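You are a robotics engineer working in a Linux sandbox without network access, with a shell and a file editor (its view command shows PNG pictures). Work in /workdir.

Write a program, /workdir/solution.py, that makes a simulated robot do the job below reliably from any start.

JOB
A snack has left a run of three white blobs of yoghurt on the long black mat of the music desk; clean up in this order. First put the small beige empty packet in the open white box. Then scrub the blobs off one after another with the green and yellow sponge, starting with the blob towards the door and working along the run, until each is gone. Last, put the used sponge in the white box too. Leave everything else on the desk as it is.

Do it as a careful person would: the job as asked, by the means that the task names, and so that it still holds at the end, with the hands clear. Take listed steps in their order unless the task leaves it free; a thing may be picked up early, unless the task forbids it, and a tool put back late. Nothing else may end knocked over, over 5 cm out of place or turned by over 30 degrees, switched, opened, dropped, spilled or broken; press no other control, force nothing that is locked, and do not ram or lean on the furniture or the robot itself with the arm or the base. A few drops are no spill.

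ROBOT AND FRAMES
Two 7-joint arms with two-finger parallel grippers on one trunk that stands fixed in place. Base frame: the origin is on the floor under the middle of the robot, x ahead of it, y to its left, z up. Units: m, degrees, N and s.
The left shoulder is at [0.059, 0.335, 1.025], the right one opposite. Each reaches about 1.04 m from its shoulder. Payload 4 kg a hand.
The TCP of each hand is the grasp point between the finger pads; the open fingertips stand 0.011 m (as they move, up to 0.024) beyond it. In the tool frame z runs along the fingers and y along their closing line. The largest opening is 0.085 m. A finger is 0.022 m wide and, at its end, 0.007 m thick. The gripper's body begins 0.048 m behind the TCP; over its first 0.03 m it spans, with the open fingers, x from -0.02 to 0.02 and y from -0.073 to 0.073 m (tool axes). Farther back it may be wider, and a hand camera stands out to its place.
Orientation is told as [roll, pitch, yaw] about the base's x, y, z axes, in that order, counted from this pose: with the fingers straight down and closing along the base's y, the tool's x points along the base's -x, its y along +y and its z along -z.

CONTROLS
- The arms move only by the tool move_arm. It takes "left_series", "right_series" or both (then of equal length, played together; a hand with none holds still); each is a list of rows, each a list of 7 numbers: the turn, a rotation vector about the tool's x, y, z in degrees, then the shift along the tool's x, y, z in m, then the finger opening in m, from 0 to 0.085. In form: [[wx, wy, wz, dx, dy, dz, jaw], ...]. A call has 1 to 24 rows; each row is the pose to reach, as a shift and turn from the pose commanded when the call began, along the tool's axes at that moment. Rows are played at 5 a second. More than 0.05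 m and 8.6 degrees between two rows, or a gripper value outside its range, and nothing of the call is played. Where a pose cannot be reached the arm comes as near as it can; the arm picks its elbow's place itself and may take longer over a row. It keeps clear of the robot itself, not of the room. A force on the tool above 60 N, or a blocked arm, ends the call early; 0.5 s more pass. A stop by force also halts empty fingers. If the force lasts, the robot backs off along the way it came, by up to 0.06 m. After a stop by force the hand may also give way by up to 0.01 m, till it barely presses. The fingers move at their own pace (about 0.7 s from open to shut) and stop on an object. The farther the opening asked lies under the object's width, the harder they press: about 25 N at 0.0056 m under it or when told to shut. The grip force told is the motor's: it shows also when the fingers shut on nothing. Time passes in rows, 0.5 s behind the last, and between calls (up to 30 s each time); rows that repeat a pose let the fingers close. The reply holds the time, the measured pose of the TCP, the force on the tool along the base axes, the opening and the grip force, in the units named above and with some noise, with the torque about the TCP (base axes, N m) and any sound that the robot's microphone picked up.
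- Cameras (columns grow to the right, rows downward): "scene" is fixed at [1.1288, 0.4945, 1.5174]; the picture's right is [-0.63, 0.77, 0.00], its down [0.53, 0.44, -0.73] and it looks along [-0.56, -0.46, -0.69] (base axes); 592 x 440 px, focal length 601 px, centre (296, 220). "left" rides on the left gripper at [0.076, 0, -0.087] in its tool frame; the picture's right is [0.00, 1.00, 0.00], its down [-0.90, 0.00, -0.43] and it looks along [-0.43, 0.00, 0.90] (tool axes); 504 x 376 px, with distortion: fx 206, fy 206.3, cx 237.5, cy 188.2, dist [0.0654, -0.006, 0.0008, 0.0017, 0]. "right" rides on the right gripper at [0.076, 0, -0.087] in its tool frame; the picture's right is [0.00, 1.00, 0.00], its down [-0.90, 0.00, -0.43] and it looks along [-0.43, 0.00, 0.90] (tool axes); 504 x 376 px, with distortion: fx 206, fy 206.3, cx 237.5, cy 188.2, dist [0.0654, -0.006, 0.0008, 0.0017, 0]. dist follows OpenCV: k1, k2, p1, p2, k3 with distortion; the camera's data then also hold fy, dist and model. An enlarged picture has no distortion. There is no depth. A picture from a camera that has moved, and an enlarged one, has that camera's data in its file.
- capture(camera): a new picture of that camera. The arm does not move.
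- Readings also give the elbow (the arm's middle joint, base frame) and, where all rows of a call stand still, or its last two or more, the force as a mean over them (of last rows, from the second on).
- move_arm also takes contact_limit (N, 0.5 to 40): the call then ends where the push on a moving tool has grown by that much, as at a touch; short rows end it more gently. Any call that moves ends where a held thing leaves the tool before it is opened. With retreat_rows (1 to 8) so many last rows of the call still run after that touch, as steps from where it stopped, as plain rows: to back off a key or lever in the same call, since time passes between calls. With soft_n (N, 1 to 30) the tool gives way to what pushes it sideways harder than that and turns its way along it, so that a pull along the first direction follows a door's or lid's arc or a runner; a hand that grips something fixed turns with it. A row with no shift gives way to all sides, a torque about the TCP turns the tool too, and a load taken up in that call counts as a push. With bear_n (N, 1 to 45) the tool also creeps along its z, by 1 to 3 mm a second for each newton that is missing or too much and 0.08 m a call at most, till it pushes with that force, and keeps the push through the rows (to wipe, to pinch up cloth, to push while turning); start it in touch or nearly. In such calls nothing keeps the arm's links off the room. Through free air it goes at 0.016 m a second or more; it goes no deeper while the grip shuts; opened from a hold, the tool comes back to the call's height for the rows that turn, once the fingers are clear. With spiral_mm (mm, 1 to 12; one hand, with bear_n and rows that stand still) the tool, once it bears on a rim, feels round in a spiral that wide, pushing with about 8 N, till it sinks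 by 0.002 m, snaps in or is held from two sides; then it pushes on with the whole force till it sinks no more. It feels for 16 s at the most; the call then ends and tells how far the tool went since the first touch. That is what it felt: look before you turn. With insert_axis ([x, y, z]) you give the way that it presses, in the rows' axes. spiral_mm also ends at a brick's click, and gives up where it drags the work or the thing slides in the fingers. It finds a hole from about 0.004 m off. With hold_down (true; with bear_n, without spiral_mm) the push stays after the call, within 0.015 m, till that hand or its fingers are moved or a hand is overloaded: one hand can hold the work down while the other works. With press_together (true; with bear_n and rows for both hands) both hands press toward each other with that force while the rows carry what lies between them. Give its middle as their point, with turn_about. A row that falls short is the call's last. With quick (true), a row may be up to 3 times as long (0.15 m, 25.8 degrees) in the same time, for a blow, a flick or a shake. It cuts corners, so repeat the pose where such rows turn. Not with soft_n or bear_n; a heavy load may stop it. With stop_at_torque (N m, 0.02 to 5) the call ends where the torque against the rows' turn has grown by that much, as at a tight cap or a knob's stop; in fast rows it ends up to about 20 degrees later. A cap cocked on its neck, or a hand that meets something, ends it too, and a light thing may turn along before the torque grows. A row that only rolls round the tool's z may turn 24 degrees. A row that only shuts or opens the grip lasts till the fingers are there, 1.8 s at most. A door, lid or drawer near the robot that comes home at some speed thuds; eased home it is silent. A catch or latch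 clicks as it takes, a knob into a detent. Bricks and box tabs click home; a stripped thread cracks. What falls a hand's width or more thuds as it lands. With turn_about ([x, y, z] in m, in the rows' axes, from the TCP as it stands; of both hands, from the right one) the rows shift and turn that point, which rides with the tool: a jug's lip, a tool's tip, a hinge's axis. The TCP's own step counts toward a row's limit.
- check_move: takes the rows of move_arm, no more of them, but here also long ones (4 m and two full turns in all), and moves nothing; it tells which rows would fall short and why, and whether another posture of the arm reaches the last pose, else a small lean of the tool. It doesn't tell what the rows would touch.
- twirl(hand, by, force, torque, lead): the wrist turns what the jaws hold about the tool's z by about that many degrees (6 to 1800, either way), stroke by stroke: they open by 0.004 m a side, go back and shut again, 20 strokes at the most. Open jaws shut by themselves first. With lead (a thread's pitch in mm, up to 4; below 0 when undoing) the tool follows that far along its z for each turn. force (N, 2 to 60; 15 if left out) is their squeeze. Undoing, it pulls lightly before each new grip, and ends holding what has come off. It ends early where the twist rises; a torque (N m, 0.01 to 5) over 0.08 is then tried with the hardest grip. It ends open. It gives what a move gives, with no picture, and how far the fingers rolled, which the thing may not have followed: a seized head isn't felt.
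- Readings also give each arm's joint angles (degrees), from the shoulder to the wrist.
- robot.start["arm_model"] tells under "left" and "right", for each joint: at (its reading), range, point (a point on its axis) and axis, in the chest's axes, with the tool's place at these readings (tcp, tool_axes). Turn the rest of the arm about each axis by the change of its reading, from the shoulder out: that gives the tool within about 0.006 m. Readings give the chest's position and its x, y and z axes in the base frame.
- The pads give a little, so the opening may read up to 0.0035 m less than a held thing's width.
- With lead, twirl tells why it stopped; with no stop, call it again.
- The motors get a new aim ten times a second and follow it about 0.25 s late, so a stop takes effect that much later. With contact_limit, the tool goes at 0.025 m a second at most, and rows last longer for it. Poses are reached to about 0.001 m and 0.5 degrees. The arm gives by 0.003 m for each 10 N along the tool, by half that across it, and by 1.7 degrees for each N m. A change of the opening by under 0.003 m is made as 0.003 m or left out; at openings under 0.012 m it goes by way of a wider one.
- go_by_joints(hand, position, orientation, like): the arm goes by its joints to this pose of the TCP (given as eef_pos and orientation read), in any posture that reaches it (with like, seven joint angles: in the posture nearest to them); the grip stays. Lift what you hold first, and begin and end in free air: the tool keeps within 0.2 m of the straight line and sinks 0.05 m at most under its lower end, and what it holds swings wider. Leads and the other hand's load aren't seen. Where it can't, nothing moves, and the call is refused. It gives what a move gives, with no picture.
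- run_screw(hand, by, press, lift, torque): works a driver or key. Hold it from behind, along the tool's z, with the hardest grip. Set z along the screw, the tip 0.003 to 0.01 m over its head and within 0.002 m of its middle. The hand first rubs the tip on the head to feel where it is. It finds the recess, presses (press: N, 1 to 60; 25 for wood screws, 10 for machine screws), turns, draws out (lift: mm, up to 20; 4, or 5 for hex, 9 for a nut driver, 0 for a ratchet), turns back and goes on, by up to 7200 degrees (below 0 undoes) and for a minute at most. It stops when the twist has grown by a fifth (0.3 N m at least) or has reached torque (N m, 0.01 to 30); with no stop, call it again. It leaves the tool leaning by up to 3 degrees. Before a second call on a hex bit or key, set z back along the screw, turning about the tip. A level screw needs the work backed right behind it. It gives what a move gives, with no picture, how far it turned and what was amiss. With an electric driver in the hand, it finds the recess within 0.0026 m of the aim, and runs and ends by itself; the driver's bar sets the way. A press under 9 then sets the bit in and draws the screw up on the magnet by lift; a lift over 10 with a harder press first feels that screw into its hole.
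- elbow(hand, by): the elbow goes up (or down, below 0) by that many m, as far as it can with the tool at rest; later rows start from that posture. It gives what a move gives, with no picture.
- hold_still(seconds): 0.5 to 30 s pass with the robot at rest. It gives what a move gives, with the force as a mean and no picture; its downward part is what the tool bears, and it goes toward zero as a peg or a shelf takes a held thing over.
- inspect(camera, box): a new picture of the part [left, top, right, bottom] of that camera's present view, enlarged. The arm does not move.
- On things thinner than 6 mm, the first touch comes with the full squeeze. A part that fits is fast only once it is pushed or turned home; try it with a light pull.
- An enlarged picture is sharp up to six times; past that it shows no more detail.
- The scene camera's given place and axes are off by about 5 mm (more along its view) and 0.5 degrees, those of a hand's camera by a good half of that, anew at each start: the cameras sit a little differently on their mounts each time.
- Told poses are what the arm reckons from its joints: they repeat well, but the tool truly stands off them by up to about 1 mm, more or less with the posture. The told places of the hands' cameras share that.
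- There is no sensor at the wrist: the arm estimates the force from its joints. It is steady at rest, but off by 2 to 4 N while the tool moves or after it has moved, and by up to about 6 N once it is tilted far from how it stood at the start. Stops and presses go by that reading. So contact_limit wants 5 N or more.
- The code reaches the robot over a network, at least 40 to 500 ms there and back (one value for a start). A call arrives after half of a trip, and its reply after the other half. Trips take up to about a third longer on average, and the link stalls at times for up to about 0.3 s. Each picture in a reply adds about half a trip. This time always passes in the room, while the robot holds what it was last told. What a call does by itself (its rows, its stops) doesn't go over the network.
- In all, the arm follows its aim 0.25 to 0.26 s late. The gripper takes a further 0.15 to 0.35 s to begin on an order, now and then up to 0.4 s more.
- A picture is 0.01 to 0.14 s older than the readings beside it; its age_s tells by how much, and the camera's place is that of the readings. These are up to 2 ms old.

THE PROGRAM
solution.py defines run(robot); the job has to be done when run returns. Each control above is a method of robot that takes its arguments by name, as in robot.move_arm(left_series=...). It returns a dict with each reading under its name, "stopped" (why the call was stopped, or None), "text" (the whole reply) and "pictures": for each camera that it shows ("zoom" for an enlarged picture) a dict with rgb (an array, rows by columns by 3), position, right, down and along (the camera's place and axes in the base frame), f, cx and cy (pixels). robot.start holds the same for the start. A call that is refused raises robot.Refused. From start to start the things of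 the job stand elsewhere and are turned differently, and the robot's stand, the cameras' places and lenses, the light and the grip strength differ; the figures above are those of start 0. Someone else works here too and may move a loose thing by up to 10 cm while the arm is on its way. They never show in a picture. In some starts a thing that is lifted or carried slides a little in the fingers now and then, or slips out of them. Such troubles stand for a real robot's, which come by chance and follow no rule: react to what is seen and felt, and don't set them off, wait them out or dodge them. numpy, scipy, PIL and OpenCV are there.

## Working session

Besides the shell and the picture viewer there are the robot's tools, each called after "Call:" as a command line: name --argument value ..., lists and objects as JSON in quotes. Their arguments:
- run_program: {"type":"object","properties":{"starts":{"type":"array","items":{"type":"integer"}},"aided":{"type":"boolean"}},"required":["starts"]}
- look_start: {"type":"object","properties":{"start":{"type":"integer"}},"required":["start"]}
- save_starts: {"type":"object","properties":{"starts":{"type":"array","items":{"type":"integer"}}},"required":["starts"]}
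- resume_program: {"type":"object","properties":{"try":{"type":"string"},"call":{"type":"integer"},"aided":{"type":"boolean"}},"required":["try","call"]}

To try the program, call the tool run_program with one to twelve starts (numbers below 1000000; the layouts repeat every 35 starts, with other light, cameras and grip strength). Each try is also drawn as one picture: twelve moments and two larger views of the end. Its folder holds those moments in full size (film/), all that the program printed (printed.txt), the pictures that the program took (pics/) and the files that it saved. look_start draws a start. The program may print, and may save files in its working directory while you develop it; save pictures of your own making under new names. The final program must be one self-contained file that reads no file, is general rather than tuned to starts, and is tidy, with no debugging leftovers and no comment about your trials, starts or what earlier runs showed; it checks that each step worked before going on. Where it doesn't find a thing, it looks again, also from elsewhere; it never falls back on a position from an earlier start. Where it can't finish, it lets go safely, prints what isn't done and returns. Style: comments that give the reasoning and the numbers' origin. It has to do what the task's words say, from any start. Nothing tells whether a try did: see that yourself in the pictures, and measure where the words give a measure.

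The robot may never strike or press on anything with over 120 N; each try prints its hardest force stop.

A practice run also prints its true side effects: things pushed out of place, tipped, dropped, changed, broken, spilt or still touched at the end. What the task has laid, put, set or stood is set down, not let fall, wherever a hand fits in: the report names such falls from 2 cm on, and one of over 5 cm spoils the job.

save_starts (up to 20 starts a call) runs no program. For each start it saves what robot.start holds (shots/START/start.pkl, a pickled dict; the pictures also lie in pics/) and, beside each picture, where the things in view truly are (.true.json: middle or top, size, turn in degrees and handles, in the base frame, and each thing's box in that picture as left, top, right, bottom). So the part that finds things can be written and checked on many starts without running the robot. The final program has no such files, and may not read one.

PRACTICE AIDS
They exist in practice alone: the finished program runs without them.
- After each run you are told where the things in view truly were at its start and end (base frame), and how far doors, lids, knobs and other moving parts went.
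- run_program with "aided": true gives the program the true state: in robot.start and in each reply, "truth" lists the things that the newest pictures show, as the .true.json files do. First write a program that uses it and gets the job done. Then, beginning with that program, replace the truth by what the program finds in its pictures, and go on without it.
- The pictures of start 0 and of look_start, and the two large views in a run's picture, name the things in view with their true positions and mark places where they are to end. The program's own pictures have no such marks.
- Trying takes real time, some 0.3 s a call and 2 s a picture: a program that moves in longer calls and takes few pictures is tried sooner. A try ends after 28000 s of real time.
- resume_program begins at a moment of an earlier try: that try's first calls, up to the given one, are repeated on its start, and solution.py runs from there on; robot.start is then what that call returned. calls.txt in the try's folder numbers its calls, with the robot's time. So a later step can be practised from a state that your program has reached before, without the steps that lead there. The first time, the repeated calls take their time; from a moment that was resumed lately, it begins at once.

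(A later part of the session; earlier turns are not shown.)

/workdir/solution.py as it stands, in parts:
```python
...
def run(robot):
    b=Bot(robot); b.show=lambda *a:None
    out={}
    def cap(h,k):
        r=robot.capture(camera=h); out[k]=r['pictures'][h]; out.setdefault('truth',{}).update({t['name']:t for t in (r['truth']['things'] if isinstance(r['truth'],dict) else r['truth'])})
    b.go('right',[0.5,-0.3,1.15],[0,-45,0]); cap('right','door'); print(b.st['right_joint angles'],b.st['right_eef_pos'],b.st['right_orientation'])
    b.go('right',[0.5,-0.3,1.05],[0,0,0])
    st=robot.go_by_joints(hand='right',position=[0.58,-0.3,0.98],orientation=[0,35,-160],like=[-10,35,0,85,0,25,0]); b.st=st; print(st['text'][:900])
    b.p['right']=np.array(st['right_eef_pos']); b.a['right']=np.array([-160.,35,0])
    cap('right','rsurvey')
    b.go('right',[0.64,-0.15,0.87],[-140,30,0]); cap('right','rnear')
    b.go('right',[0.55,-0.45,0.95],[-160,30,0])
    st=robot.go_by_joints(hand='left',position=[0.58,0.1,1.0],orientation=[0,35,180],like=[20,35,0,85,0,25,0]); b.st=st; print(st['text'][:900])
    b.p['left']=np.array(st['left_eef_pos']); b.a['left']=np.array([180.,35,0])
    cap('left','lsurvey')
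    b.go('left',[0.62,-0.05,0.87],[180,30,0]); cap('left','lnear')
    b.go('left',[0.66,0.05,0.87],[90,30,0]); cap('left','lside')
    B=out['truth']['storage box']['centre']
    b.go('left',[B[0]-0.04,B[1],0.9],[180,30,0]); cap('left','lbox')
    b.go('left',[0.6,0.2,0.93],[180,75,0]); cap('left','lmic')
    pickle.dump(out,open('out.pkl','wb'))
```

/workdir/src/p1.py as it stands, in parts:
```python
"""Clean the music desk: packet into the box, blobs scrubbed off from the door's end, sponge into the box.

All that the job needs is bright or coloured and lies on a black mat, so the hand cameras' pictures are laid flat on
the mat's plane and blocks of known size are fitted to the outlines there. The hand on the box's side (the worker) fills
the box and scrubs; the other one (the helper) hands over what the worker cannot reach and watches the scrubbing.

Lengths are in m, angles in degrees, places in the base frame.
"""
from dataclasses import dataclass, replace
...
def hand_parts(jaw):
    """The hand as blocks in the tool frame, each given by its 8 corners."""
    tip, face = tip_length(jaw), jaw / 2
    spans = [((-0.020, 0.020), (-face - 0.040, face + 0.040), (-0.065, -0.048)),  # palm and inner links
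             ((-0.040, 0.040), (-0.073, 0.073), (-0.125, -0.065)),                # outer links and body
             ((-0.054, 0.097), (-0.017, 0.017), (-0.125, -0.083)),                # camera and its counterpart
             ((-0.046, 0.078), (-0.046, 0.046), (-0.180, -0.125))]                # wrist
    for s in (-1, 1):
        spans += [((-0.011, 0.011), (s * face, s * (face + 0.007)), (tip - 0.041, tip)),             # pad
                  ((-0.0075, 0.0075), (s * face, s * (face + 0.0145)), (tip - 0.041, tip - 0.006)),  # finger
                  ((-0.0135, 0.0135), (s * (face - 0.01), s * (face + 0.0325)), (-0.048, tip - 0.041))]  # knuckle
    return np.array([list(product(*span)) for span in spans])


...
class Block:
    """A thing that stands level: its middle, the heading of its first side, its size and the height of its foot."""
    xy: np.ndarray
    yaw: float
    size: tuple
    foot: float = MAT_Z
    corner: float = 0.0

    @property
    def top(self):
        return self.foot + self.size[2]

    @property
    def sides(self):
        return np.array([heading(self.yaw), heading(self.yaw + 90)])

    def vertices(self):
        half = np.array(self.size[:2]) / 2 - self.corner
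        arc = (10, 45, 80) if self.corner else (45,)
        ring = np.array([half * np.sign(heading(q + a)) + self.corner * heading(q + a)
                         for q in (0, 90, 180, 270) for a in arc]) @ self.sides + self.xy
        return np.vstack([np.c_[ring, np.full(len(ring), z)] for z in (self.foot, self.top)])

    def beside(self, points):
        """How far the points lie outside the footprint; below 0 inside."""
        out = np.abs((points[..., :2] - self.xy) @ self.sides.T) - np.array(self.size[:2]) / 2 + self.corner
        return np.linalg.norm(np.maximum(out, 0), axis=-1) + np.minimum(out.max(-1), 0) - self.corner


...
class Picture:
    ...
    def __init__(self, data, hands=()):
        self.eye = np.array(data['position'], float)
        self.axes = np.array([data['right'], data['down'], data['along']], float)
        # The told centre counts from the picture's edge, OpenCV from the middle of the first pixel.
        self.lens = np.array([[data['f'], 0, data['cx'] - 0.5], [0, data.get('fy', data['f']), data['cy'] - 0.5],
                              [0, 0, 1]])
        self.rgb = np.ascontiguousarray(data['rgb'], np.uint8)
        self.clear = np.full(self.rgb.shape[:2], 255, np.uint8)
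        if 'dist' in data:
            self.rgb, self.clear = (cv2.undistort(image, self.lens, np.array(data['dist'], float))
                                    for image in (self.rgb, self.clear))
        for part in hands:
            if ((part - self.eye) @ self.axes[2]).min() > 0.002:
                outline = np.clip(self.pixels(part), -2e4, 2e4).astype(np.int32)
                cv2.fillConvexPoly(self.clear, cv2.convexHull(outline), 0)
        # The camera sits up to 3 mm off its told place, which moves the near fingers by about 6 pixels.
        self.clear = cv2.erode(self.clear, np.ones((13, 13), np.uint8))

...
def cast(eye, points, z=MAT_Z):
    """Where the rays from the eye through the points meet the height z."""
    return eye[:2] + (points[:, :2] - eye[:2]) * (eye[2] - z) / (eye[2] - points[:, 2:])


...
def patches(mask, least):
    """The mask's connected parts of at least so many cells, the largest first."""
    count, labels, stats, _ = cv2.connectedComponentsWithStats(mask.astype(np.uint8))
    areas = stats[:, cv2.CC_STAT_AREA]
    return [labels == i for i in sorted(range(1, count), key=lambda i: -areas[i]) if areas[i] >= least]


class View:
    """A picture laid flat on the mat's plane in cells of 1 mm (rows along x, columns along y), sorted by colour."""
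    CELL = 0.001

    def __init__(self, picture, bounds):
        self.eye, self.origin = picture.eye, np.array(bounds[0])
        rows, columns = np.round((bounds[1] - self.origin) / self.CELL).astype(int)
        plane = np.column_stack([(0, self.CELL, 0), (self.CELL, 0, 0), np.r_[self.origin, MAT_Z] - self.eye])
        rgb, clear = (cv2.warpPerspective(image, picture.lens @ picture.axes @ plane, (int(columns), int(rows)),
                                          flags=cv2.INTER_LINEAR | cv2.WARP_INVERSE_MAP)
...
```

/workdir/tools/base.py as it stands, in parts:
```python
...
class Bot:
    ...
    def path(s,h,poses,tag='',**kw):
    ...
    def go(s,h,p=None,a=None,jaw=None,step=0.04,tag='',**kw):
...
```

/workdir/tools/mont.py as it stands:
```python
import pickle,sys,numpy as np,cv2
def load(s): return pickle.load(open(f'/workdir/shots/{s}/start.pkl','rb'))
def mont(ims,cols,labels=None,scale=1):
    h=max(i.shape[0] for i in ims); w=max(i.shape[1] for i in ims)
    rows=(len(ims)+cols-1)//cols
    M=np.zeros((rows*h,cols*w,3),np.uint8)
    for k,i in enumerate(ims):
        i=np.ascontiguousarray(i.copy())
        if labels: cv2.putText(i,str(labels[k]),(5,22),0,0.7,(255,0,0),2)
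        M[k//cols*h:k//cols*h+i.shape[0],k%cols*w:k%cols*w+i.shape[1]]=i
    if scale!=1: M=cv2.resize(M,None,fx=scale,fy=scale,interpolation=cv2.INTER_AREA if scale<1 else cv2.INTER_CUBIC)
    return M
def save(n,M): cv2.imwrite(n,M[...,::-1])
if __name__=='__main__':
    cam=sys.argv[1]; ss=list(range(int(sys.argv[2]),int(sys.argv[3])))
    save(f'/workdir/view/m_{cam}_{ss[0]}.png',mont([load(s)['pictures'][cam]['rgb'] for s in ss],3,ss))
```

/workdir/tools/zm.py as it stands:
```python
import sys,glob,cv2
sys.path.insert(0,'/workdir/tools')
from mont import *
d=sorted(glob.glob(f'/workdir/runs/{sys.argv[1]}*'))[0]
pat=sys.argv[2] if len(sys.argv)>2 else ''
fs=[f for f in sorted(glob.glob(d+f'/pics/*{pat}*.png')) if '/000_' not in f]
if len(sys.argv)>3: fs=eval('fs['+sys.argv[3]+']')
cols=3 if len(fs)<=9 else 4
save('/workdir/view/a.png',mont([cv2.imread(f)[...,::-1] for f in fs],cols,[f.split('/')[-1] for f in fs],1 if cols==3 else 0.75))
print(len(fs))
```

View /workdir/view/a.png

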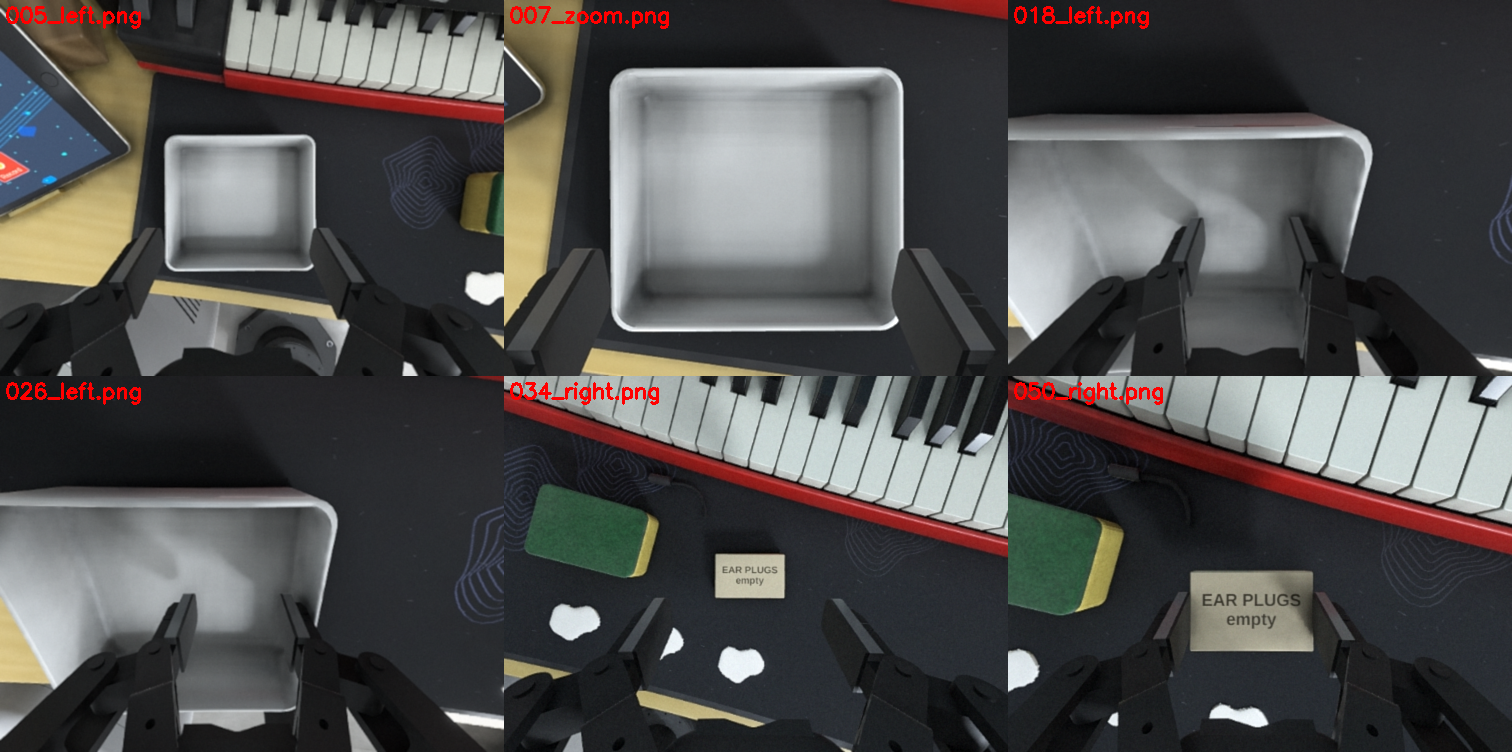

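```bash
cd /workdir && ls runs/008_start2/pics | grep png | tr '\n' ' '; python3 tools/zm.py 008_start2 "" ":12"; sed -n '/^def scrubtest/,/^def [br]/p' runs/008_start2/solution.py | head -50; grep -E "^(grip|close|lift|scrub)" runs/008_start2/printed.txt | cut -c1-230 | head -12
```

```text
000_left.png 000_right.png 000_scene.png 011_left.png 012_right.png 013_zoom.png 015_left.png 018_right.png 019_zoom.png 021_right.png 022_zoom.png 027_right.png 028_zoom.png 033_right.png 034_zoom.png 12
def scrubtest(b,robot,S,a,pats):
    h='left'; off=S-[0.765,0.01,0.769]
    b.go('right',[0.5,-0.35,1.0],[-90,55,0]); b.go('right',np.array([0.67,-0.36,0.85])+off)
    b.go(h,[0.62,0.1,0.98],a)
    z=att(*a)[:,2]; tip=np.array([S[0],S[1],0.766]); G=tip-0.0225*z
    b.go(h,G+[0,0,0.045],jaw=0.08)
    b.go(h,G,step=0.01)
    b.go(h,jaw=0.04)
    b.go(h,G+[0,0,0.04],step=0.015)
    robot.capture(camera=h); b.zoom('right',S+[0,0,0.03],0.06); 
    for i,pat in enumerate(pats):
        B=np.array([0.67,-0.16+0.09*i,0.753])+off
        a2=[140,a[1],0]; R=att(*a2); z=R[:,2]; f=np.array([z[0],z[1],0]); f/=np.linalg.norm(f); s=np.cross([0,0,1],f)
        G=np.array([B[0],B[1],0.7625])-0.0225*z
        b.go(h,G+[0,0,0.04],a2); short(b,'sponge')
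        if i==0: robot.capture(camera=h)
        P=[(G+f*x+s*y+[0,0,w],a2,0.04) for x,y,w in pat]
        b.path(h,P,'scrub')
        if i==0: b.zoom('right',B+[0,0,0.02],0.07)
        b.go(h,G+[0,0.06,0.06],step=0.02) if False else (b.path(h,[(G+[0,0,0.02],a2,.04),(G+[0,0,0.045],a2,.04),(G+[0,0.04,0.06],a2,.04)]))
        b.zoom('right',B,0.06)
def run(robot):
scrub 29.4 left [0.716, -0.2036, 0.7879] [0.1, 35.2, 140.2] F [-3.1, 1.9, 5.3] T [0.24, -0.22, 0.19] w 0.0416 g 6.7 q [48.1, 68.7, 26.0, 50.7, -41.9, 31.8, 24.3] None {}
scrub 37.8 left [0.7015, -0.1129, 0.7923] [-0.4, 35.4, 140.0] F [4.6, 3.9, 5.0] T [0.11, 0.06, -0.15] w 0.0412 g 5.4 q [40.3, 58.8, 14.5, 71.6, -45.4, 19.6, 42.3] None {}
scrub 45.9 left [0.7014, -0.0182, 0.7875] [-0.5, 35.7, 140.0] F [5.1, 3.3, 9.0] T [0.1, 0.05, -0.17] w 0.0416 g 6.8 q [25.8, 54.2, 1.6, 83.5, -51.8, 11.9, 62.8] None {}
```

View /workdir/view/a.png

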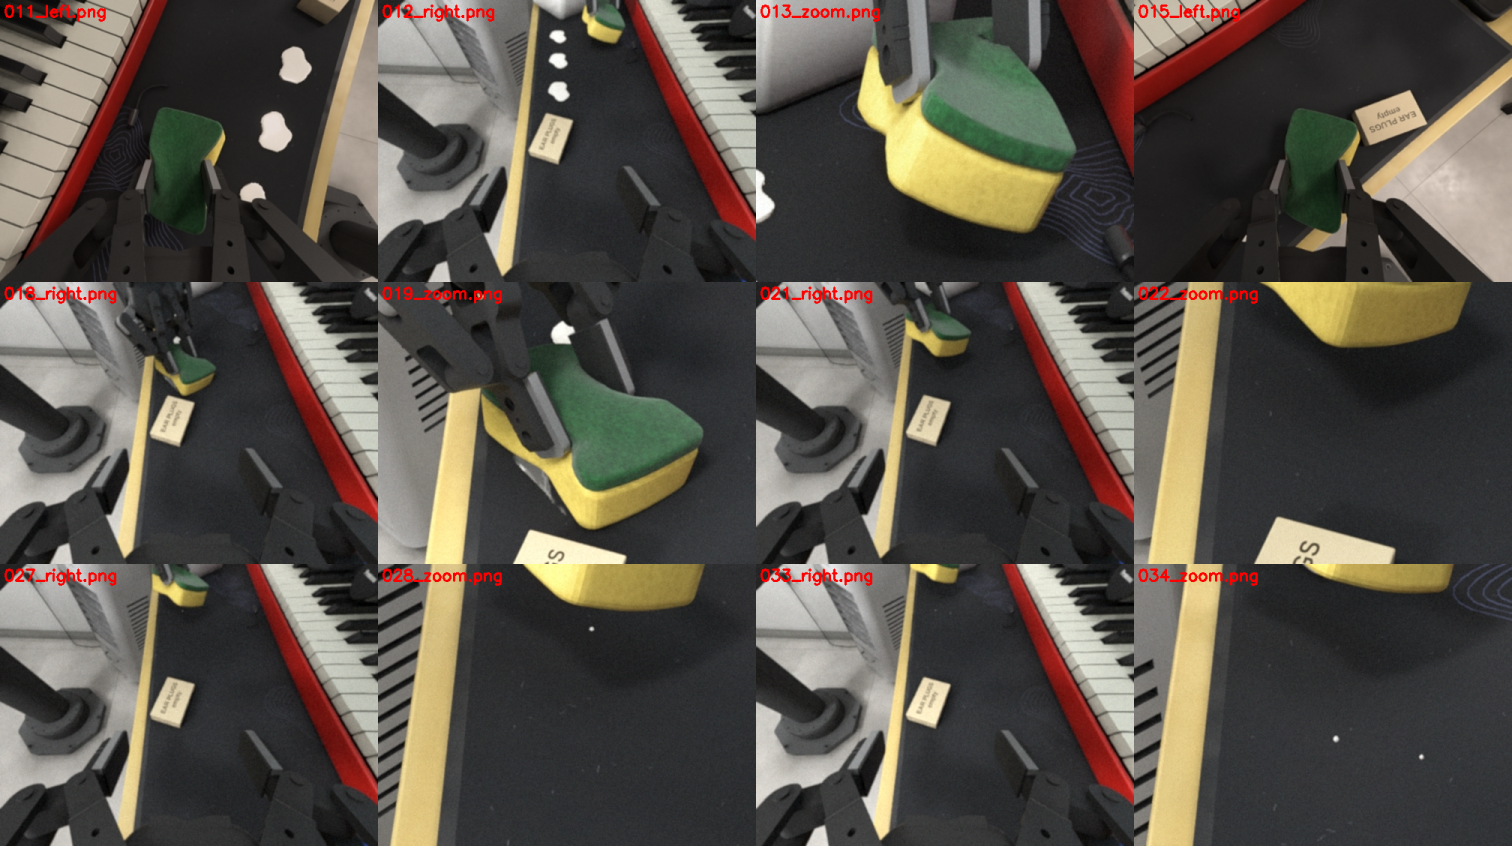

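```bash
cd /workdir && cat > src/main.py <<'E'
"""Clean the music desk: packet into the box, blobs scrubbed off from the door's end, sponge into the box.

All that the job needs is bright or coloured and lies on a black mat. So the hand cameras' pictures are laid flat on
the mat's plane, and blocks of known size are fitted to the outlines there. The hand on the box's side (the worker)
fills the box and scrubs; the other (the helper) passes on what the worker cannot take, and watches the scrubbing.

Lengths are in m, angles in degrees, places in the base frame. A pose is [x, y, z, yaw, pitch, roll, jaw] of a TCP.
"""
from dataclasses import dataclass, replace
from functools import cached_property, lru_cache
from itertools import combinations, product

import cv2
import numpy as np
from scipy.optimize import least_squares
from scipy.spatial.transform import Rotation


@dataclass(frozen=True)
class Kind:
    """A thing of the job. Its size tells it from the others and undoes the perspective."""
    name: str
    size: tuple
    corner: float = 0.0
    soft: bool = False


PACKET = Kind('packet', (0.070, 0.044, 0.016))
SPONGE = Kind('sponge', (0.090, 0.060, 0.032), corner=0.005, soft=True)
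BOX = Kind('box', (0.150, 0.135, 0.050), corner=0.015)
BOX_WALL = 0.003     # thickness of the box's walls and floor
BLOB_RADIUS = 0.025  # a blob is at most 0.05 across
USUAL_Z = 0.753      # a 3 mm mat on a desk of standard height; checked by triangulation

WRIST = 0.3095       # from the wrist's bend to the TCP, by the arm's model
REACH = 0.722        # from shoulder to wrist; at 0.735 the arm is straight and follows badly
CRUISE = 0.070       # over the mat, for all that travels: 0.02 above the box, the tallest thing on it
TOUCH = 6.0          # N that end a descent; the force reading errs by up to 4 N in motion
OPEN = 0.085


class Setback(Exception):
    """A step went wrong and may be tried again after a new look."""


class Stuck(Exception):
    """The job cannot go on."""


# ---------------------------------------------------------------------------------------------------------- geometry

def heading(yaw):
    return np.array([np.cos(np.radians(yaw)), np.sin(np.radians(yaw))])


def axes_of(attitude):
    """The tool's axes at (yaw, pitch, roll). A pitch above 0 leans the wrist towards heading(yaw), camera on top."""
    return Rotation.from_euler('ZYX', attitude, degrees=True).as_matrix() @ np.diag([-1.0, 1.0, -1.0])


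def placed(points, pose):
    """Points of the tool frame in the base frame."""
    return points @ axes_of(pose[3:6]).T + pose[:3]


def shifted(pose, xy=(0, 0), z=0.0):
    return pose + [*xy, z, 0, 0, 0, 0]


def with_jaw(pose, jaw):
    return np.r_[pose[:6], jaw]


def line(start, end, step=0.035):
    """The poses from start to end, in steps well within a row's limits of 0.05 m and 8.6 degrees."""
    count = int(max(np.linalg.norm((end - start)[:3]) / step, np.abs(end - start)[3:6].sum() / 7.5)) + 1
    return [with_jaw(pose, end[6]) for pose in np.linspace(start, end, count + 1)[1:]]


def tip_length(jaw):
    """How far the fingertips stand beyond the TCP: 0.011 open and 0.024 shut, on the arc of a 57 mm link."""
    return np.sqrt(0.05715 ** 2 - (jaw / 2 - 0.0049) ** 2) - 0.0325


def hand_parts(jaw):
    """The hand as blocks in the tool frame, each given by its 8 corners."""
    tip, face = tip_length(jaw), jaw / 2
    spans = [((-0.020, 0.020), (-face - 0.040, face + 0.040), (-0.065, -0.048)),  # palm and inner links
             ((-0.040, 0.040), (-0.073, 0.073), (-0.125, -0.065)),                # outer links and body
             ((-0.054, 0.097), (-0.017, 0.017), (-0.125, -0.083)),                # camera and its holder
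             ((-0.046, 0.078), (-0.046, 0.046), (-0.180, -0.125))]                # wrist
    for s in (-1, 1):
        spans += [((-0.011, 0.011), (s * face, s * (face + 0.007)), (tip - 0.041, tip)),                 # pad
                  ((-0.0075, 0.0075), (s * face, s * (face + 0.0145)), (tip - 0.041, tip - 0.006)),      # finger
                  ((-0.0135, 0.0135), (s * (face - 0.01), s * (face + 0.0325)), (-0.048, tip - 0.041))]  # knuckle
    return np.array([list(product(*span)) for span in spans])


@lru_cache(maxsize=None)
def hand_points(jaw):
    """Points along the edges of the hand's parts, for measuring clearances."""
    edges = [(a, b) for a, b in combinations(range(8), 2) if a ^ b in (1, 2, 4)]
    return np.vstack([np.linspace(part[a], part[b], 9) for part in hand_parts(jaw) for a, b in edges])


@dataclass(frozen=True)
class Block:
    """A thing that stands level: its middle, the heading of its first side, its size and the height of its foot."""
    xy: np.ndarray
    yaw: float
    size: tuple
    foot: float
    corner: float = 0.0

    @property
    def top(self):
        return self.foot + self.size[2]

    @property
    def sides(self):
        return np.array([heading(self.yaw), heading(self.yaw + 90)])

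    def vertices(self):
        """The corners of its foot in their order round it, then those of its top."""
        half = np.array(self.size[:2]) / 2 - self.corner
        arc = np.add.outer((0, 90, 180, 270), (10, 45, 80) if self.corner else (45,)).ravel()
        ring = (half * np.sign(heading(arc).T) + self.corner * heading(arc).T) @ self.sides + self.xy
        return np.vstack([np.c_[ring, np.full(len(ring), z)] for z in (self.foot, self.top)])

    def outline(self):
        """Points along the edge of its foot."""
        ring = np.split(self.vertices(), 2)[0]
        return np.linspace(ring, np.roll(ring, -1, 0), 12).reshape(-1, 3)

    def beside(self, points):
        """How far the points lie outside its footprint; below 0 inside."""
        out = np.abs((points[..., :2] - self.xy) @ self.sides.T) - np.array(self.size[:2]) / 2 + self.corner
        return np.linalg.norm(np.maximum(out, 0), axis=-1) + np.minimum(out.max(-1), 0) - self.corner

    def off(self, other):
        """How far it lies from another: the farthest that a corner is from the other's nearest."""
        return np.linalg.norm(self.vertices()[:, None, :2] - other.vertices()[:, :2], axis=2).min(1).max()


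@dataclass(frozen=True)
class Grip:
    """A way to hold a thing: its size (along the pads, between them, upwards) and how the hand leans."""
    kind: Kind
    size: tuple
    pitch: float
    roll: float

    @property
    def shut(self):
        # Fully shut fingers would squeeze the sponge out and press the packet with 25 N. These give 6 and 10 N.
        return self.size[1] * 2 / 3 if self.kind.soft else self.size[1] - 0.0045

    @property
    def loose(self):
        """The least opening that lets go."""
        return self.size[1] + 0.005

    @property
    def wide(self):
        """The opening for going down round the thing."""
        return min(OPEN, self.size[1] + 0.016)

    @cached_property
    def offset(self):
        """The TCP's place from the middle of the thing's foot, at yaw 0."""
        axes = axes_of((0, self.pitch, self.roll))
        lowest = min((hand_parts(jaw) @ axes[2]).min() for jaw in (self.shut, self.wide))
        tip = tip_length(self.shut) * axes[:, 2]
        # The tips go as deep as the mat allows; under the sponge's they leave room for it to be pressed down.
        # Only a thing that stands on end is taken higher up, to keep it out of the palm.
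        z = max((0.0065 if self.kind.soft else 0.003) - lowest, self.size[2] - 0.045 - tip[2])
        middle_of_touch = tip + axes[:, 2] / axes[2, 2] * (self.size[2] - z - tip[2]) / 2
        return np.r_[-middle_of_touch[:2], z]

    def block(self, xy, yaw, foot):
        return Block(np.asarray(xy), yaw, self.size, foot, self.kind.corner)

    def corners(self, margin=0.0):
        """The held thing's corners in the tool frame."""
        block = Block(np.zeros(2), 0, np.add(self.size, 2 * margin), -margin)
        return (block.vertices() - self.offset) @ axes_of((0, self.pitch, self.roll))

    def pose(self, xy, yaw, foot, tilt=0, lean=0):
        """The pose that stands the thing there; with the hand's pitch and roll changed, on its lowest corner."""
        attitude = (yaw, self.pitch + tilt, self.roll + lean)
        corners = self.corners() @ axes_of(attitude).T
        return np.r_[xy - corners.mean(0)[:2], foot - corners[:, 2].min(), attitude, self.shut]


# -------------------------------------------------------------------------------------------------------- perception

def disc(cells):
    return cv2.getStructuringElement(cv2.MORPH_ELLIPSE, (cells, cells))


def grown(mask, cells):
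    return cv2.dilate(mask.astype(np.uint8), disc(2 * cells + 1)) > 0


def shrunk(mask, cells):
    return ~grown(~mask, cells)


def opened(mask, cells=2):
    return grown(shrunk(mask, cells), cells)


def patches(mask, least):
    """The mask's connected parts of at least so many cells, the largest first."""
    count, labels, stats, _ = cv2.connectedComponentsWithStats(mask.astype(np.uint8))
    areas = stats[:, cv2.CC_STAT_AREA]
    return [labels == i for i in sorted(range(1, count), key=lambda i: -areas[i]) if areas[i] >= least]


def cast(eye, points, z):
    """Where the rays from the eye through the points meet the height z."""
    return eye[:2] + (points[..., :2] - eye[:2]) * (eye[2] - z) / (eye[2] - points[..., 2:])


def mounted(eye, axes, mount):
    """A camera's place and axes after its mounting error: a shift and a rotation vector in its own axes."""
    return eye + mount[:3] @ axes, Rotation.from_rotvec(mount[3:]).as_matrix() @ axes


def beyond_hull(points, corners):
    """How far the points lie outside the corners' convex hull; below 0 inside."""
    hull = corners[cv2.convexHull(corners.astype(np.float32), returnPoints=False)[:, 0]]
    edges = np.roll(hull, -1, 0) - hull
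    normals = edges[:, ::-1] * (1, -1) / np.linalg.norm(edges, axis=1, keepdims=True)
    return (points @ normals.T - (hull * normals).sum(1)).max(1)


class Picture:
    """A picture by an arm's camera as an ideal pinhole view, with the blocks that hid parts of it."""

    def __init__(self, arm, data, hiding):
        self.arm, self.hiding = arm, hiding
        self.told = np.array(data['position'], float), np.array([data['right'], data['down'], data['along']], float)
        # The told centre counts from the picture's edge, OpenCV from the middle of the first pixel.
        self.lens = np.array([[data['f'], 0, data['cx'] - 0.5],
                              [0, data.get('fy', data['f']), data['cy'] - 0.5], [0, 0, 1]])
        self.rgb = np.ascontiguousarray(data['rgb'], np.uint8)
        self.filled = np.full(self.rgb.shape[:2], 255, np.uint8)
        if 'dist' in data:
            self.rgb, self.filled = (cv2.undistort(image, self.lens, np.array(data['dist'], float))
                                     for image in (self.rgb, self.filled))

    @property
    def camera(self):
        return mounted(*self.told, self.arm.mount)

    def pixels(self, points):
        eye, axes = self.camera
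        scaled = (points - eye) @ axes.T @ self.lens.T
        return scaled[..., :2] / scaled[..., 2:]

    def clear(self):
        """The pixels that show the room. A margin of 5 covers an error of 2.5 mm in the fingertips' place."""
        eye, axes = self.camera
        clear = self.filled.copy()
        for block in self.hiding:
            if ((block - eye) @ axes[2]).min() > 0.002:
                cv2.fillConvexPoly(clear, cv2.convexHull(np.clip(self.pixels(block), -2e4, 2e4).astype(np.int32)), 0)
        return shrunk(clear == 255, 5)

    def door(self):
        """The heading of the door, the one large area of orange-brown wood that is not on the desk, or None."""
        hue, saturation, value = np.moveaxis(cv2.cvtColor(cv2.blur(self.rgb, (3, 3)), cv2.COLOR_RGB2HSV), 2, 0)
        rows, columns = np.indices(hue.shape)
        rays = np.dstack([columns, rows, np.ones(hue.shape)]) @ np.linalg.inv(self.lens).T @ self.camera[1]
        rays /= np.linalg.norm(rays, axis=2, keepdims=True)
        # OpenCV's hue runs to 180: the keyboard's red lies under 4, the desk's yellow over 18.
        wood = (hue >= 5) & (hue <= 16) & (saturation > 110) & (value > 40) & (rays[..., 2] > -0.6)
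        found = patches(opened(wood), 0.01 * wood.size)
        return rays[found[0]].mean(0)[:2] if found else None


class View:
    """A picture laid flat on the mat's plane in cells of 1 mm (rows along x, columns along y), sorted by colour."""
    CELL = 0.001

    def __init__(self, picture, bounds, z):
        self.eye, axes = picture.camera
        self.origin, self.z = bounds[0], z
        rows, columns = (int(n) for n in (bounds[1] - bounds[0]) / self.CELL)
        plane = np.column_stack([(0, self.CELL, 0), (self.CELL, 0, 0), np.r_[self.origin, z] - self.eye])
        rgb, clear = (cv2.warpPerspective(image, picture.lens @ axes @ plane, (columns, rows),
                                          flags=cv2.INTER_LINEAR | cv2.WARP_INVERSE_MAP)
                      for image in (picture.rgb, picture.clear().astype(np.uint8)))
        self.seen = clear > 0
        self.seen[[0, -1]] = self.seen[:, [0, -1]] = False
        rgb = cv2.GaussianBlur(rgb.astype(np.float32), (0, 0), 0.8) + 1
        # Exposure and colour cast differ from picture to picture, so all colours are taken relative to the mat's.
        level = rgb.sum(2)
        dark = self.seen & (level <= 1.3 * np.percentile(level[self.seen], 20)) if self.seen.any() else level > 0
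        r, g, b = np.moveaxis(rgb / np.median(rgb[dark], axis=0), 2, 0)
        light = (r + g + b) / 3 * self.seen
        # Lit things are 3 to 5 times as bright as the mat; their shaded sides keep only their colour. Warmth is
        # 0.1 for white, 0.3 for beige and 0.7 for yellow. Where even blue is burnt out, the thing is white.
        warmth = np.where(rgb[..., 2] > 245, 0, np.log((r + g) / 2 / b))
        self.red = self.seen & (r > 2 * g) & (r > 1.5)
        green = (light > 0.8) & (g > 1.3 * r) & (g > 1.2 * b)
        warm = (light > 0.9) & (warmth > 0.18) & ~self.red
        self.white = (light > 1.9) & (np.abs(warmth) <= 0.18) & ~green
        # Opening drops grain and the thin lines printed on the mat; closing joins the sponge's two layers.
        self.spongy = shrunk(grown(opened(green | warm & (warmth > 0.48)), 2), 2)
        self.beige = opened(warm & ~grown(self.spongy, 1))
        self.bare = self.seen & ~opened((light > 1.9) | green | warm | self.red)

    def places(self, mask):
        return self.origin + np.argwhere(mask) * self.CELL

    def shadow(self, block):
        """The cells that the block covers in this view."""
        cells = np.clip((cast(self.eye, block.vertices(), self.z) - self.origin) / self.CELL, -2e4, 2e4)
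        mask = np.zeros(self.seen.shape, np.uint8)
        return cv2.fillConvexPoly(mask, cv2.convexHull(np.round(cells[:, ::-1]).astype(np.int32)), 1) > 0

    def whole(self, patch):
        return self.seen[grown(patch, 2)].all()

    def blobs(self):
        """The middles of the white patches of a blob's size (about 1300 cells) with bare mat all round."""
        return [self.places(patch).mean(0) for patch in patches(opened(self.white), 600)
                if patch.sum() < 2200 and self.bare[grown(patch, 6) & ~grown(patch, 4)].mean() > 0.97]

    def colour(self, kind):
        return {PACKET: self.beige, SPONGE: self.spongy, BOX: self.white}[kind]

    def find(self, kind):
        """The thing as a block, if it shows well enough to fit one."""
        length, width, height = kind.size
        flat = Block(np.zeros(2), 0, kind.size, self.z, kind.corner)
        # A small thing that has fallen may stand on a side, and the sponge may lie on the packet in the box.
        ways = [flat] if kind is BOX else [flat, replace(flat, size=(length, height, width)),
                                           replace(flat, size=(width, height, length))]
        if kind is SPONGE:
            ways.append(replace(flat, foot=self.z + BOX_WALL + PACKET.size[2]))
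        found = patches(self.colour(kind), 8000 if kind is BOX else 800)[:2]
        if kind is PACKET:
            # Overexposed, it looks white; then only its size tells it from the blobs and the box.
            found += [patch for patch in patches(opened(self.white | self.beige), 2800) if patch.sum() < 6500]
        return next(filter(None, (self.fit(patch, shape) for patch in found for shape in ways)), None)

    def guess(self, kind):
        """A rough block for a thing that is in full view but fits no outline, as when it leans on something."""
        for patch in patches(self.colour(kind), 0.6 * kind.size[0] * kind.size[1] / self.CELL ** 2)[:1]:
            if self.whole(patch):
                cells = np.c_[self.places(patch), np.full(patch.sum(), self.z)]
                middle, (a, b), turn = cv2.minAreaRect(cast(self.eye, cells, self.z + kind.size[2]).astype(np.float32))
                return Block(np.array(middle), turn + 90 * (b > a), kind.size, self.z, kind.corner)
        return None

    def fit(self, patch, shape):
        """The shape, moved so that its outline matches the patch's border; None if there is no one such pose."""
        contours = cv2.findContours(patch.astype(np.uint8), cv2.RETR_EXTERNAL, cv2.CHAIN_APPROX_NONE)[0]
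        cells = np.vstack(contours)[::2, 0, ::-1]
        # The things are convex, so dents in the border are shade or something in front of them.
        true_edge = (beyond_hull(cells, cells) > -3) & shrunk(self.seen, 2)[cells[:, 0], cells[:, 1]]
        border = self.origin + cells[true_edge] * self.CELL
        if len(border) < 40:
            return None

        def block_at(pose):
            return replace(shape, xy=pose[:2] / 1000, yaw=pose[2] % 180)

        def misfit(pose):
            """In mm; blur swells a patch by about half a one."""
            return 1000 * beyond_hull(border, cast(self.eye, block_at(pose).vertices(), self.z)) - 0.5

        def cost(fit):
            return np.minimum(fit.fun ** 2, 16).mean()

        inside = self.places(patch)
        middle = 1000 * cast(self.eye, np.r_[inside.mean(0), self.z], shape.top - shape.size[2] / 3)
        turn = cv2.minAreaRect(inside.astype(np.float32))[2]
        fits = sorted((least_squares(misfit, [*middle, yaw], loss='soft_l1', max_nfev=25)
                       for yaw in turn + np.arange(0, 180, 45)), key=cost)
        block = block_at(fits[0].x)
        rival = min((cost(fit) for fit in fits if block_at(fit.x).off(block) > 0.006), default=np.inf)
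        covered = self.shadow(block)
        in_view = (covered & self.seen).sum() / cv2.contourArea(cv2.convexHull(
            (cast(self.eye, block.vertices(), self.z) / self.CELL).astype(np.float32)))
        # Most of the border must lie on the outline, no other pose may come near, and half the thing must show.
        if cost(fits[0]) < 4 and rival > 1.5 * cost(fits[0]) + 0.7 and in_view > 0.5 and not self.rules_out(block):
            return block
        return None

    def rules_out(self, block):
        """Whether bare mat reaches in where the block should be. Shade within a bright rim does not count."""
        covered = self.shadow(block)
        outside, inside = ~grown(covered, 4), shrunk(covered, 4)
        return sum((patch & inside).sum() for patch in patches(self.bare, 150) if (patch & outside).any()) > 120


def calibrate(pictures, desk):
    """Finds the cameras' mounting errors and the mat's height from the blobs, which all pictures must agree on."""
    arms = list({picture.arm.name: picture.arm for picture in pictures}.values())
    sights = []
    for picture in pictures:
        eye, axes = picture.camera
        for xy in desk.view(picture).blobs():
            gaps = np.linalg.norm(np.array(desk.blobs) - xy, axis=1)
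            if gaps.min() < BLOB_RADIUS:
                sights.append((picture, axes @ (np.r_[xy, desk.z] - eye), gaps.argmin()))

    def errors(values, z):
        mounts, blobs = values[:12].reshape(2, 6), values[12:18].reshape(3, 2)
        misses = []
        for picture, ray, index in sights:
            eye, axes = mounted(*picture.told, mounts[arms.index(picture.arm)])
            misses.append(cast(eye, eye + ray @ axes, values[18] if z is None else z) - blobs[index])
        # Each is weighed by its spread: a blob's middle is seen to 0.6 mm, a mount is off by 2 mm and 0.3 degrees.
        return np.r_[np.ravel(misses) / 0.0006, (mounts / np.repeat([0.002, 0.005], 3)).ravel(),
                     (values[12:18] - np.ravel(desk.blobs)) / 0.05, (values[18] - USUAL_Z) / 0.05]

    values = least_squares(errors, np.r_[np.zeros(12), np.ravel(desk.blobs), desk.z], args=(None,), loss='soft_l1').x
    # The height comes out within about 5 mm. If that bears out the standard height, the latter is the more exact.
    desk.z = USUAL_Z if abs(values[18] - USUAL_Z) < 0.008 else values[18]
    values = least_squares(errors, values, args=(desk.z,), loss='soft_l1').x
    for arm, mount in zip(arms, values[:12].reshape(2, 6)):
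        arm.mount = mount


# -------------------------------------------------------------------------------------------- the desk, and planning

def gap(beside, above):
    """The least distance of points from a solid, given how far each lies beside it and above it."""
    return (np.hypot(np.maximum(beside, 0), np.maximum(above, 0)) + np.minimum(np.maximum(beside, above), 0)).min()


class Desk:
    """What is known of the desk, and the poses that follow from it."""

    def __init__(self):
        self.z = USUAL_Z
        self.bounds = None    # the open part of the mat: its least and its greatest (x, y)
        self.keyboard = None  # the keyboard's front: x as a polynomial of y
        self.blobs = []       # the middles of those that are left
        self.things = {}      # by kind: the things that lie where they were last seen
        self.seen_from = {}   # by kind: the distance from which that was

    def view(self, picture):
        return View(picture, self.bounds, self.z)

    def survey(self, pictures):
        """Finds the mat, as the dark area before the keyboard's red front, and the blobs; tells if all were found."""
        views = [View(picture, np.array([[0.4, -0.8], [1.05, 0.8]]), self.z) for picture in pictures]
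        red, bare, white = (np.any([getattr(view, name) for view in views], axis=0)
                            for name in ('red', 'bare', 'white'))
        fronts = patches(opened(red), 3000)
        if not fronts:
            return False
        columns = np.flatnonzero(fronts[0].any(0))
        near = fronts[0].argmax(0)[columns]
        # Where something hides the front, it seems farther off: a second fit leaves those columns out.
        shown = near < np.polyval(np.polyfit(columns, near, 1), columns) + 2
        back = np.polyval(np.polyfit(columns[shown], near[shown], 1), np.arange(red.shape[1]))
        rows = np.arange(red.shape[0])[:, None]
        mats = patches(bare & (rows < back) & grown(fronts[0], 5).any(0), 20000)
        if not mats:
            return False
        front = np.median(mats[0].argmax(0)[mats[0].any(0)])
        # The box may cut the mat in two in a picture, so for its ends white counts as well.
        mat = patches((bare | white) & (rows > front + 10) & (rows < back - 10), 1)[0] & bare
        ends = np.flatnonzero(mat.sum(0) > 20)[[0, -1]]
        origin = views[0].origin
        self.keyboard = np.polyfit(origin[1] + ends * View.CELL, origin[0] + back[ends] * View.CELL, 1)
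        self.bounds = origin + np.array([[front + 3, ends[0] + 3], [back[ends].mean(), ends[1] - 3]]) * View.CELL
        groups = []
        for xy in (xy for picture in pictures for xy in self.view(picture).blobs()):
            group = next((group for group in groups if np.linalg.norm(group[0] - xy) < 1.5 * BLOB_RADIUS), None)
            groups.append([xy]) if group is None else group.append(xy)
        self.blobs = [np.mean(group, axis=0) for group in groups]
        return len(self.blobs) == 3

    def update(self, picture, held=None):
        """Takes in what a picture shows of the things, and forgets those that have left their places."""
        view = self.view(picture)
        for kind in (kind for kind in (BOX, PACKET, SPONGE) if kind is not held):
            old, new = self.things.get(kind), view.find(kind)
            if new is not None:
                distance = np.linalg.norm(view.eye - [*new.xy, self.z])
                if old is not None and new.off(old) < 0.005 and distance > self.seen_from[kind] + 0.03:
                    continue
            elif old is None or view.rules_out(old):
                new, distance = None if kind is BOX else view.guess(kind), np.inf
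            else:
                continue
            if kind is BOX and old is not None and (new is None or new.off(old) > 0.008):
                self.things = {other: block for other, block in self.things.items() if old.beside(block.xy) > 0}
            self.things.pop(kind, None)
            if new is not None:
                if kind is not BOX and BOX in self.things and self.things[BOX].beside(new.xy) < 0:
                    new = replace(new, foot=max(new.foot, self.z + BOX_WALL))
                self.things[kind], self.seen_from[kind] = new, distance

    def in_box(self, kind):
        return self.things[BOX].beside(self.things[kind].vertices()).max() < 0.004

    def blob_block(self, xy):
        return Block(xy, 0, (2 * BLOB_RADIUS, 2 * BLOB_RADIUS, 0.004), self.z, BLOB_RADIUS)

    def residue(self, picture, blob, spared):
        """The places (one for each square mm) where yoghurt is left round a blob, the blobs to be spared aside."""
        bounds = np.clip([blob - 3 * BLOB_RADIUS, blob + 3 * BLOB_RADIUS], *self.bounds)
        view = View(picture, bounds, self.z)
        if view.seen[view.shadow(self.blob_block(blob))].mean() < 0.95:
            raise Setback('the scrubbed place is not in view')
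        left = view.white
        for block in [*self.things.values(), *map(self.blob_block, spared)]:
            left = left & ~grown(view.shadow(block), 10)
        return view.places(np.any([np.zeros_like(left), *patches(left, 2)], axis=0))

    def clearance(self, points, but=(), blobs=True):
        """How near the points come to anything on the desk, except the kinds named."""
        y, z = points[:, 1], points[:, 2]
        # Over the keyboard hang a microphone and a screen, so it counts as a wall. Past the mat's ends stand
        # things that are up to 0.1 high at their near edges.
        gaps = [(np.polyval(self.keyboard, y) - points[:, 0]).min(),
                gap(np.minimum(y - self.bounds[0, 1], self.bounds[1, 1] - y) + 0.015, z - self.z - 0.1)]
        blocks = [block for kind, block in self.things.items() if kind not in but]
        for block in blocks + [self.blob_block(xy) for xy in self.blobs if blobs]:
            beside = block.beside(points)
            if block is self.things.get(BOX) and beside[z.argmin()] < 0:
                beside = -beside - BOX_WALL
            gaps.append(gap(beside, z - block.top))
        return min(gaps)

    def hand_clearance(self, pose, **exceptions):
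        return self.clearance(placed(hand_points(round(pose[6], 4)), pose), **exceptions)

    def grasps(self, arm, kind, block, lasting=False):
        """The (cost, grip, pose) by which the arm can take the block, the best first.

        The arms are too short for an upright hand, so it leans: along the pads at no cost, across them only a
        little. Lasting grips, for scrubbing and for the narrow box, take the thing's shorter side.
        """
        length, width, height = block.size
        ways = [((length, width, height), 0), ((width, length, height), 90)]
        ways = [way for way in ways if way[0][1] < OPEN - 0.01 and not (lasting and way[0][1] > way[0][0])]
        pitches = (25, 30, 35) if kind.soft and lasting else (0, 10, 15, 20, 25, 30, 35)
        # A roll lifts one pad off a flat thing: by 4 mm of the packet's 16 at 5 degrees.
        rolls = (0, -4, 4, -8, 8, -11, 11, -14, 14) if kind.soft else (0,) if lasting else (0, -5, 5)
        found = []
        for (size, turn), pitch, roll in product(ways, pitches, rolls):
            grip = Grip(kind, size, pitch, roll)
            for yaw in arm.yaws(block.yaw + turn):
                pose = grip.pose(block.xy, yaw, block.foot)
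                if arm.stretch(pose) < REACH:
                    room = self.hand_clearance(with_jaw(pose, grip.wide), but=[kind])
                    cost = (abs(pitch - (30 if kind.soft else 15)) / 10 + abs(roll) / 2.5 + 1.5 * (size[1] > size[0])
                            + 400 * max(0, 0.010 - room) + 50 * max(0, arm.stretch(pose) - REACH + 0.015))
                    if room > 0.002:
                        found.append((cost, grip, pose))
        return sorted(found, key=lambda grasp: grasp[0])

    def suits(self, worker, grip):
        """Whether the worker can do the rest of the job with this grip."""
        if grip.size[1] > grip.size[0]:
            return False
        return grip.kind is PACKET or all(self.stroke(worker, grip, blob) is not None for blob in self.blobs)

    def lasting_grasp(self, worker, kind, block):
        return next((grasp for grasp in self.grasps(worker, kind, block, True) if self.suits(worker, grasp[1])), None)

    def relay(self, carrier, grip, worker):
        """A pose that lays the carrier's load on a free place where the worker can take it well, or None."""
        (front, right), (back, left) = self.bounds
        options = []
        for xy in map(np.array, product(np.arange(front + 0.045, back - 0.07, 0.012), np.arange(right, left, 0.02))):
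            towards = worker.shoulder[:2] - xy
            room = self.clearance(np.array([[*xy, self.z]]), but=[grip.kind])
            if room > 0.03 and not (BOX in self.things and self.things[BOX].beside(xy) < 0):
                # With its length towards the worker's shoulder, all the hand's lean adds to the reach.
                along = np.degrees(np.arctan2(towards[1], towards[0])) + 90 * (grip.size[1] > grip.size[0])
                cost = 20 * max(0, np.linalg.norm(towards) - 0.74) - 40 * min(room, 0.07)
                options += [(cost + abs(turn) / 40, xy, yaw)
                            for turn in (0, -20, 20, -40, 40) for yaw in carrier.yaws(along + turn)]
        for _, xy, yaw in sorted(options, key=lambda option: option[0]):
            pose, block = grip.pose(xy, yaw, self.z), grip.block(xy, yaw, self.z)
            if carrier.stretch(pose) > REACH or np.linalg.norm(worker.shoulder[:2] - xy) > REACH + 0.6 * WRIST:
                continue
            # Dark clutter such as a cable does not show on the mat, so the strip along the keyboard is left alone.
            outline = block.outline()
            if (front + 0.015 < outline[:, 0].min() and outline[:, 0].max() < back - 0.045
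                    and self.clearance(outline, but=[grip.kind]) > 0.012
                    and self.hand_clearance(with_jaw(pose, grip.wide), but=[grip.kind]) > 0.008
                    and self.lasting_grasp(worker, grip.kind, block)):
                return pose
        return None

    def stowing(self, arm, grip):
        """The pose that sets the load down in the box and the one in which the fingers have let go, or None.

        The packet goes to one end, so that the sponge can lie flat beside it; failing that, the sponge lies on it.
        Near a wall the knuckles must stay above the rim. For that the load may be tilted, to touch down with one
        end, as long as its middle has no more than 12 mm to settle.
        """
        box, packet = self.things[BOX], self.things.get(PACKET)
        floor = self.z + BOX_WALL
        # The finger at the wall stays where it is while the squeezed sponge is let go, so the hand moves inwards.
        give = (grip.loose - grip.shut) / 2 if grip.kind.soft else 0
        places = []
        for turn, shift in product((90, 0), np.arange(-0.036, 0.037, 0.003)):
            for yaw in arm.yaws(box.yaw + turn):
                across = heading(yaw + 90)
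                xy, inwards = box.xy + shift * across, -np.sign(shift) * min(give, abs(shift)) * across
                if grip.kind is PACKET or packet is None:
                    places.append((-300 * (abs(shift) + box.size[turn == 0] / 2), xy, yaw, floor, inwards, []))
                    continue
                room = self.clearance(grip.block(xy, yaw, floor).outline())
                if room > 0.001:
                    places.append((-300 * min(room, 0.008), xy, yaw, floor, inwards, []))
                places.append((10 + 300 * np.linalg.norm(xy - packet.xy), xy, yaw, packet.top, 0 * across, [PACKET]))
        leans = []
        for tilt, lean in product((0, -5, -10, -15, -20, 10, 15), (0, -5, 5, -10, 10)):
            corners = grip.corners() @ axes_of((0, grip.pitch + tilt, grip.roll + lean))[2]
            settling = np.ptp(corners) / 2 - grip.size[2] / 2
            if settling <= 0.012 and -5 <= grip.pitch + tilt <= 40:
                leans.append((100 * settling + abs(lean) / 10, tilt, lean))
        for place, (_, tilt, lean) in sorted(product(places, leans), key=lambda pair: pair[0][0] + pair[1][0]):
            _, xy, yaw, foot, inwards, under = place
            down = grip.pose(xy, yaw, foot, tilt, lean)
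            free = with_jaw(shifted(down, inwards), grip.loose)
            if (max(arm.stretch(down), arm.stretch(free)) < REACH and self.hand_clearance(free, but=[PACKET]) > 0.004
                    and self.hand_clearance(down, but=under) > 0.004
                    and self.clearance(grip.block(xy, yaw, foot).outline(), but=[PACKET]) > 0.005):
                return down, free
        return None

    def stroke(self, arm, grip, spot, spared=()):
        """The ring of poses that takes the sponge once round over the spot, just touching the mat, or None."""
        shifts = (0, -0.007, 0.007, -0.014, 0.014)
        options = []
        for yaw, dx, dy, radius in product(arm.side * np.arange(110, 211, 10), shifts, shifts, (0.014, 0.008)):
            xy = np.array([max(spot[0], self.bounds[0, 0] + 0.035) + dx, spot[1] + dy])
            # Lengthwise across the run, the sponge keeps off the next blob and the hand leans towards the robot.
            near = min((grip.block(xy, yaw, self.z).beside(blob) for blob in spared), default=1.0)
            cost = (150 * np.hypot(dx, dy) + abs(abs(yaw) - 165) / 40 + 250 * (0.014 - radius)
                    + 200 * max(0, BLOB_RADIUS + radius + 0.003 - near))
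            options.append((cost, xy, yaw, radius))
        options.sort(key=lambda option: option[0])
        # If the box stands too near to keep clear of it, it may be nudged by a few mm.
        for margin, (_, xy, yaw, radius) in product((0.005, -0.006), options):
            pose, outline = grip.pose(xy, yaw, self.z), grip.block(xy, yaw, self.z).outline()
            ring = [shifted(pose, radius * heading(angle)) for angle in range(0, 360, 60)]
            if (arm.stretch(pose) + radius < REACH
                    and self.clearance(outline, but=[SPONGE], blobs=False) > radius + margin
                    and all(self.hand_clearance(step, but=[SPONGE], blobs=False) > margin for step in ring)):
                return ring
        return None


# ---------------------------------------------------------------------------------------------------------- the arms

class Arm:
    """An arm with its hand and camera."""

    def __init__(self, robot, name):
        self.robot, self.name = robot, name
        self.side = 1 if name == 'left' else -1
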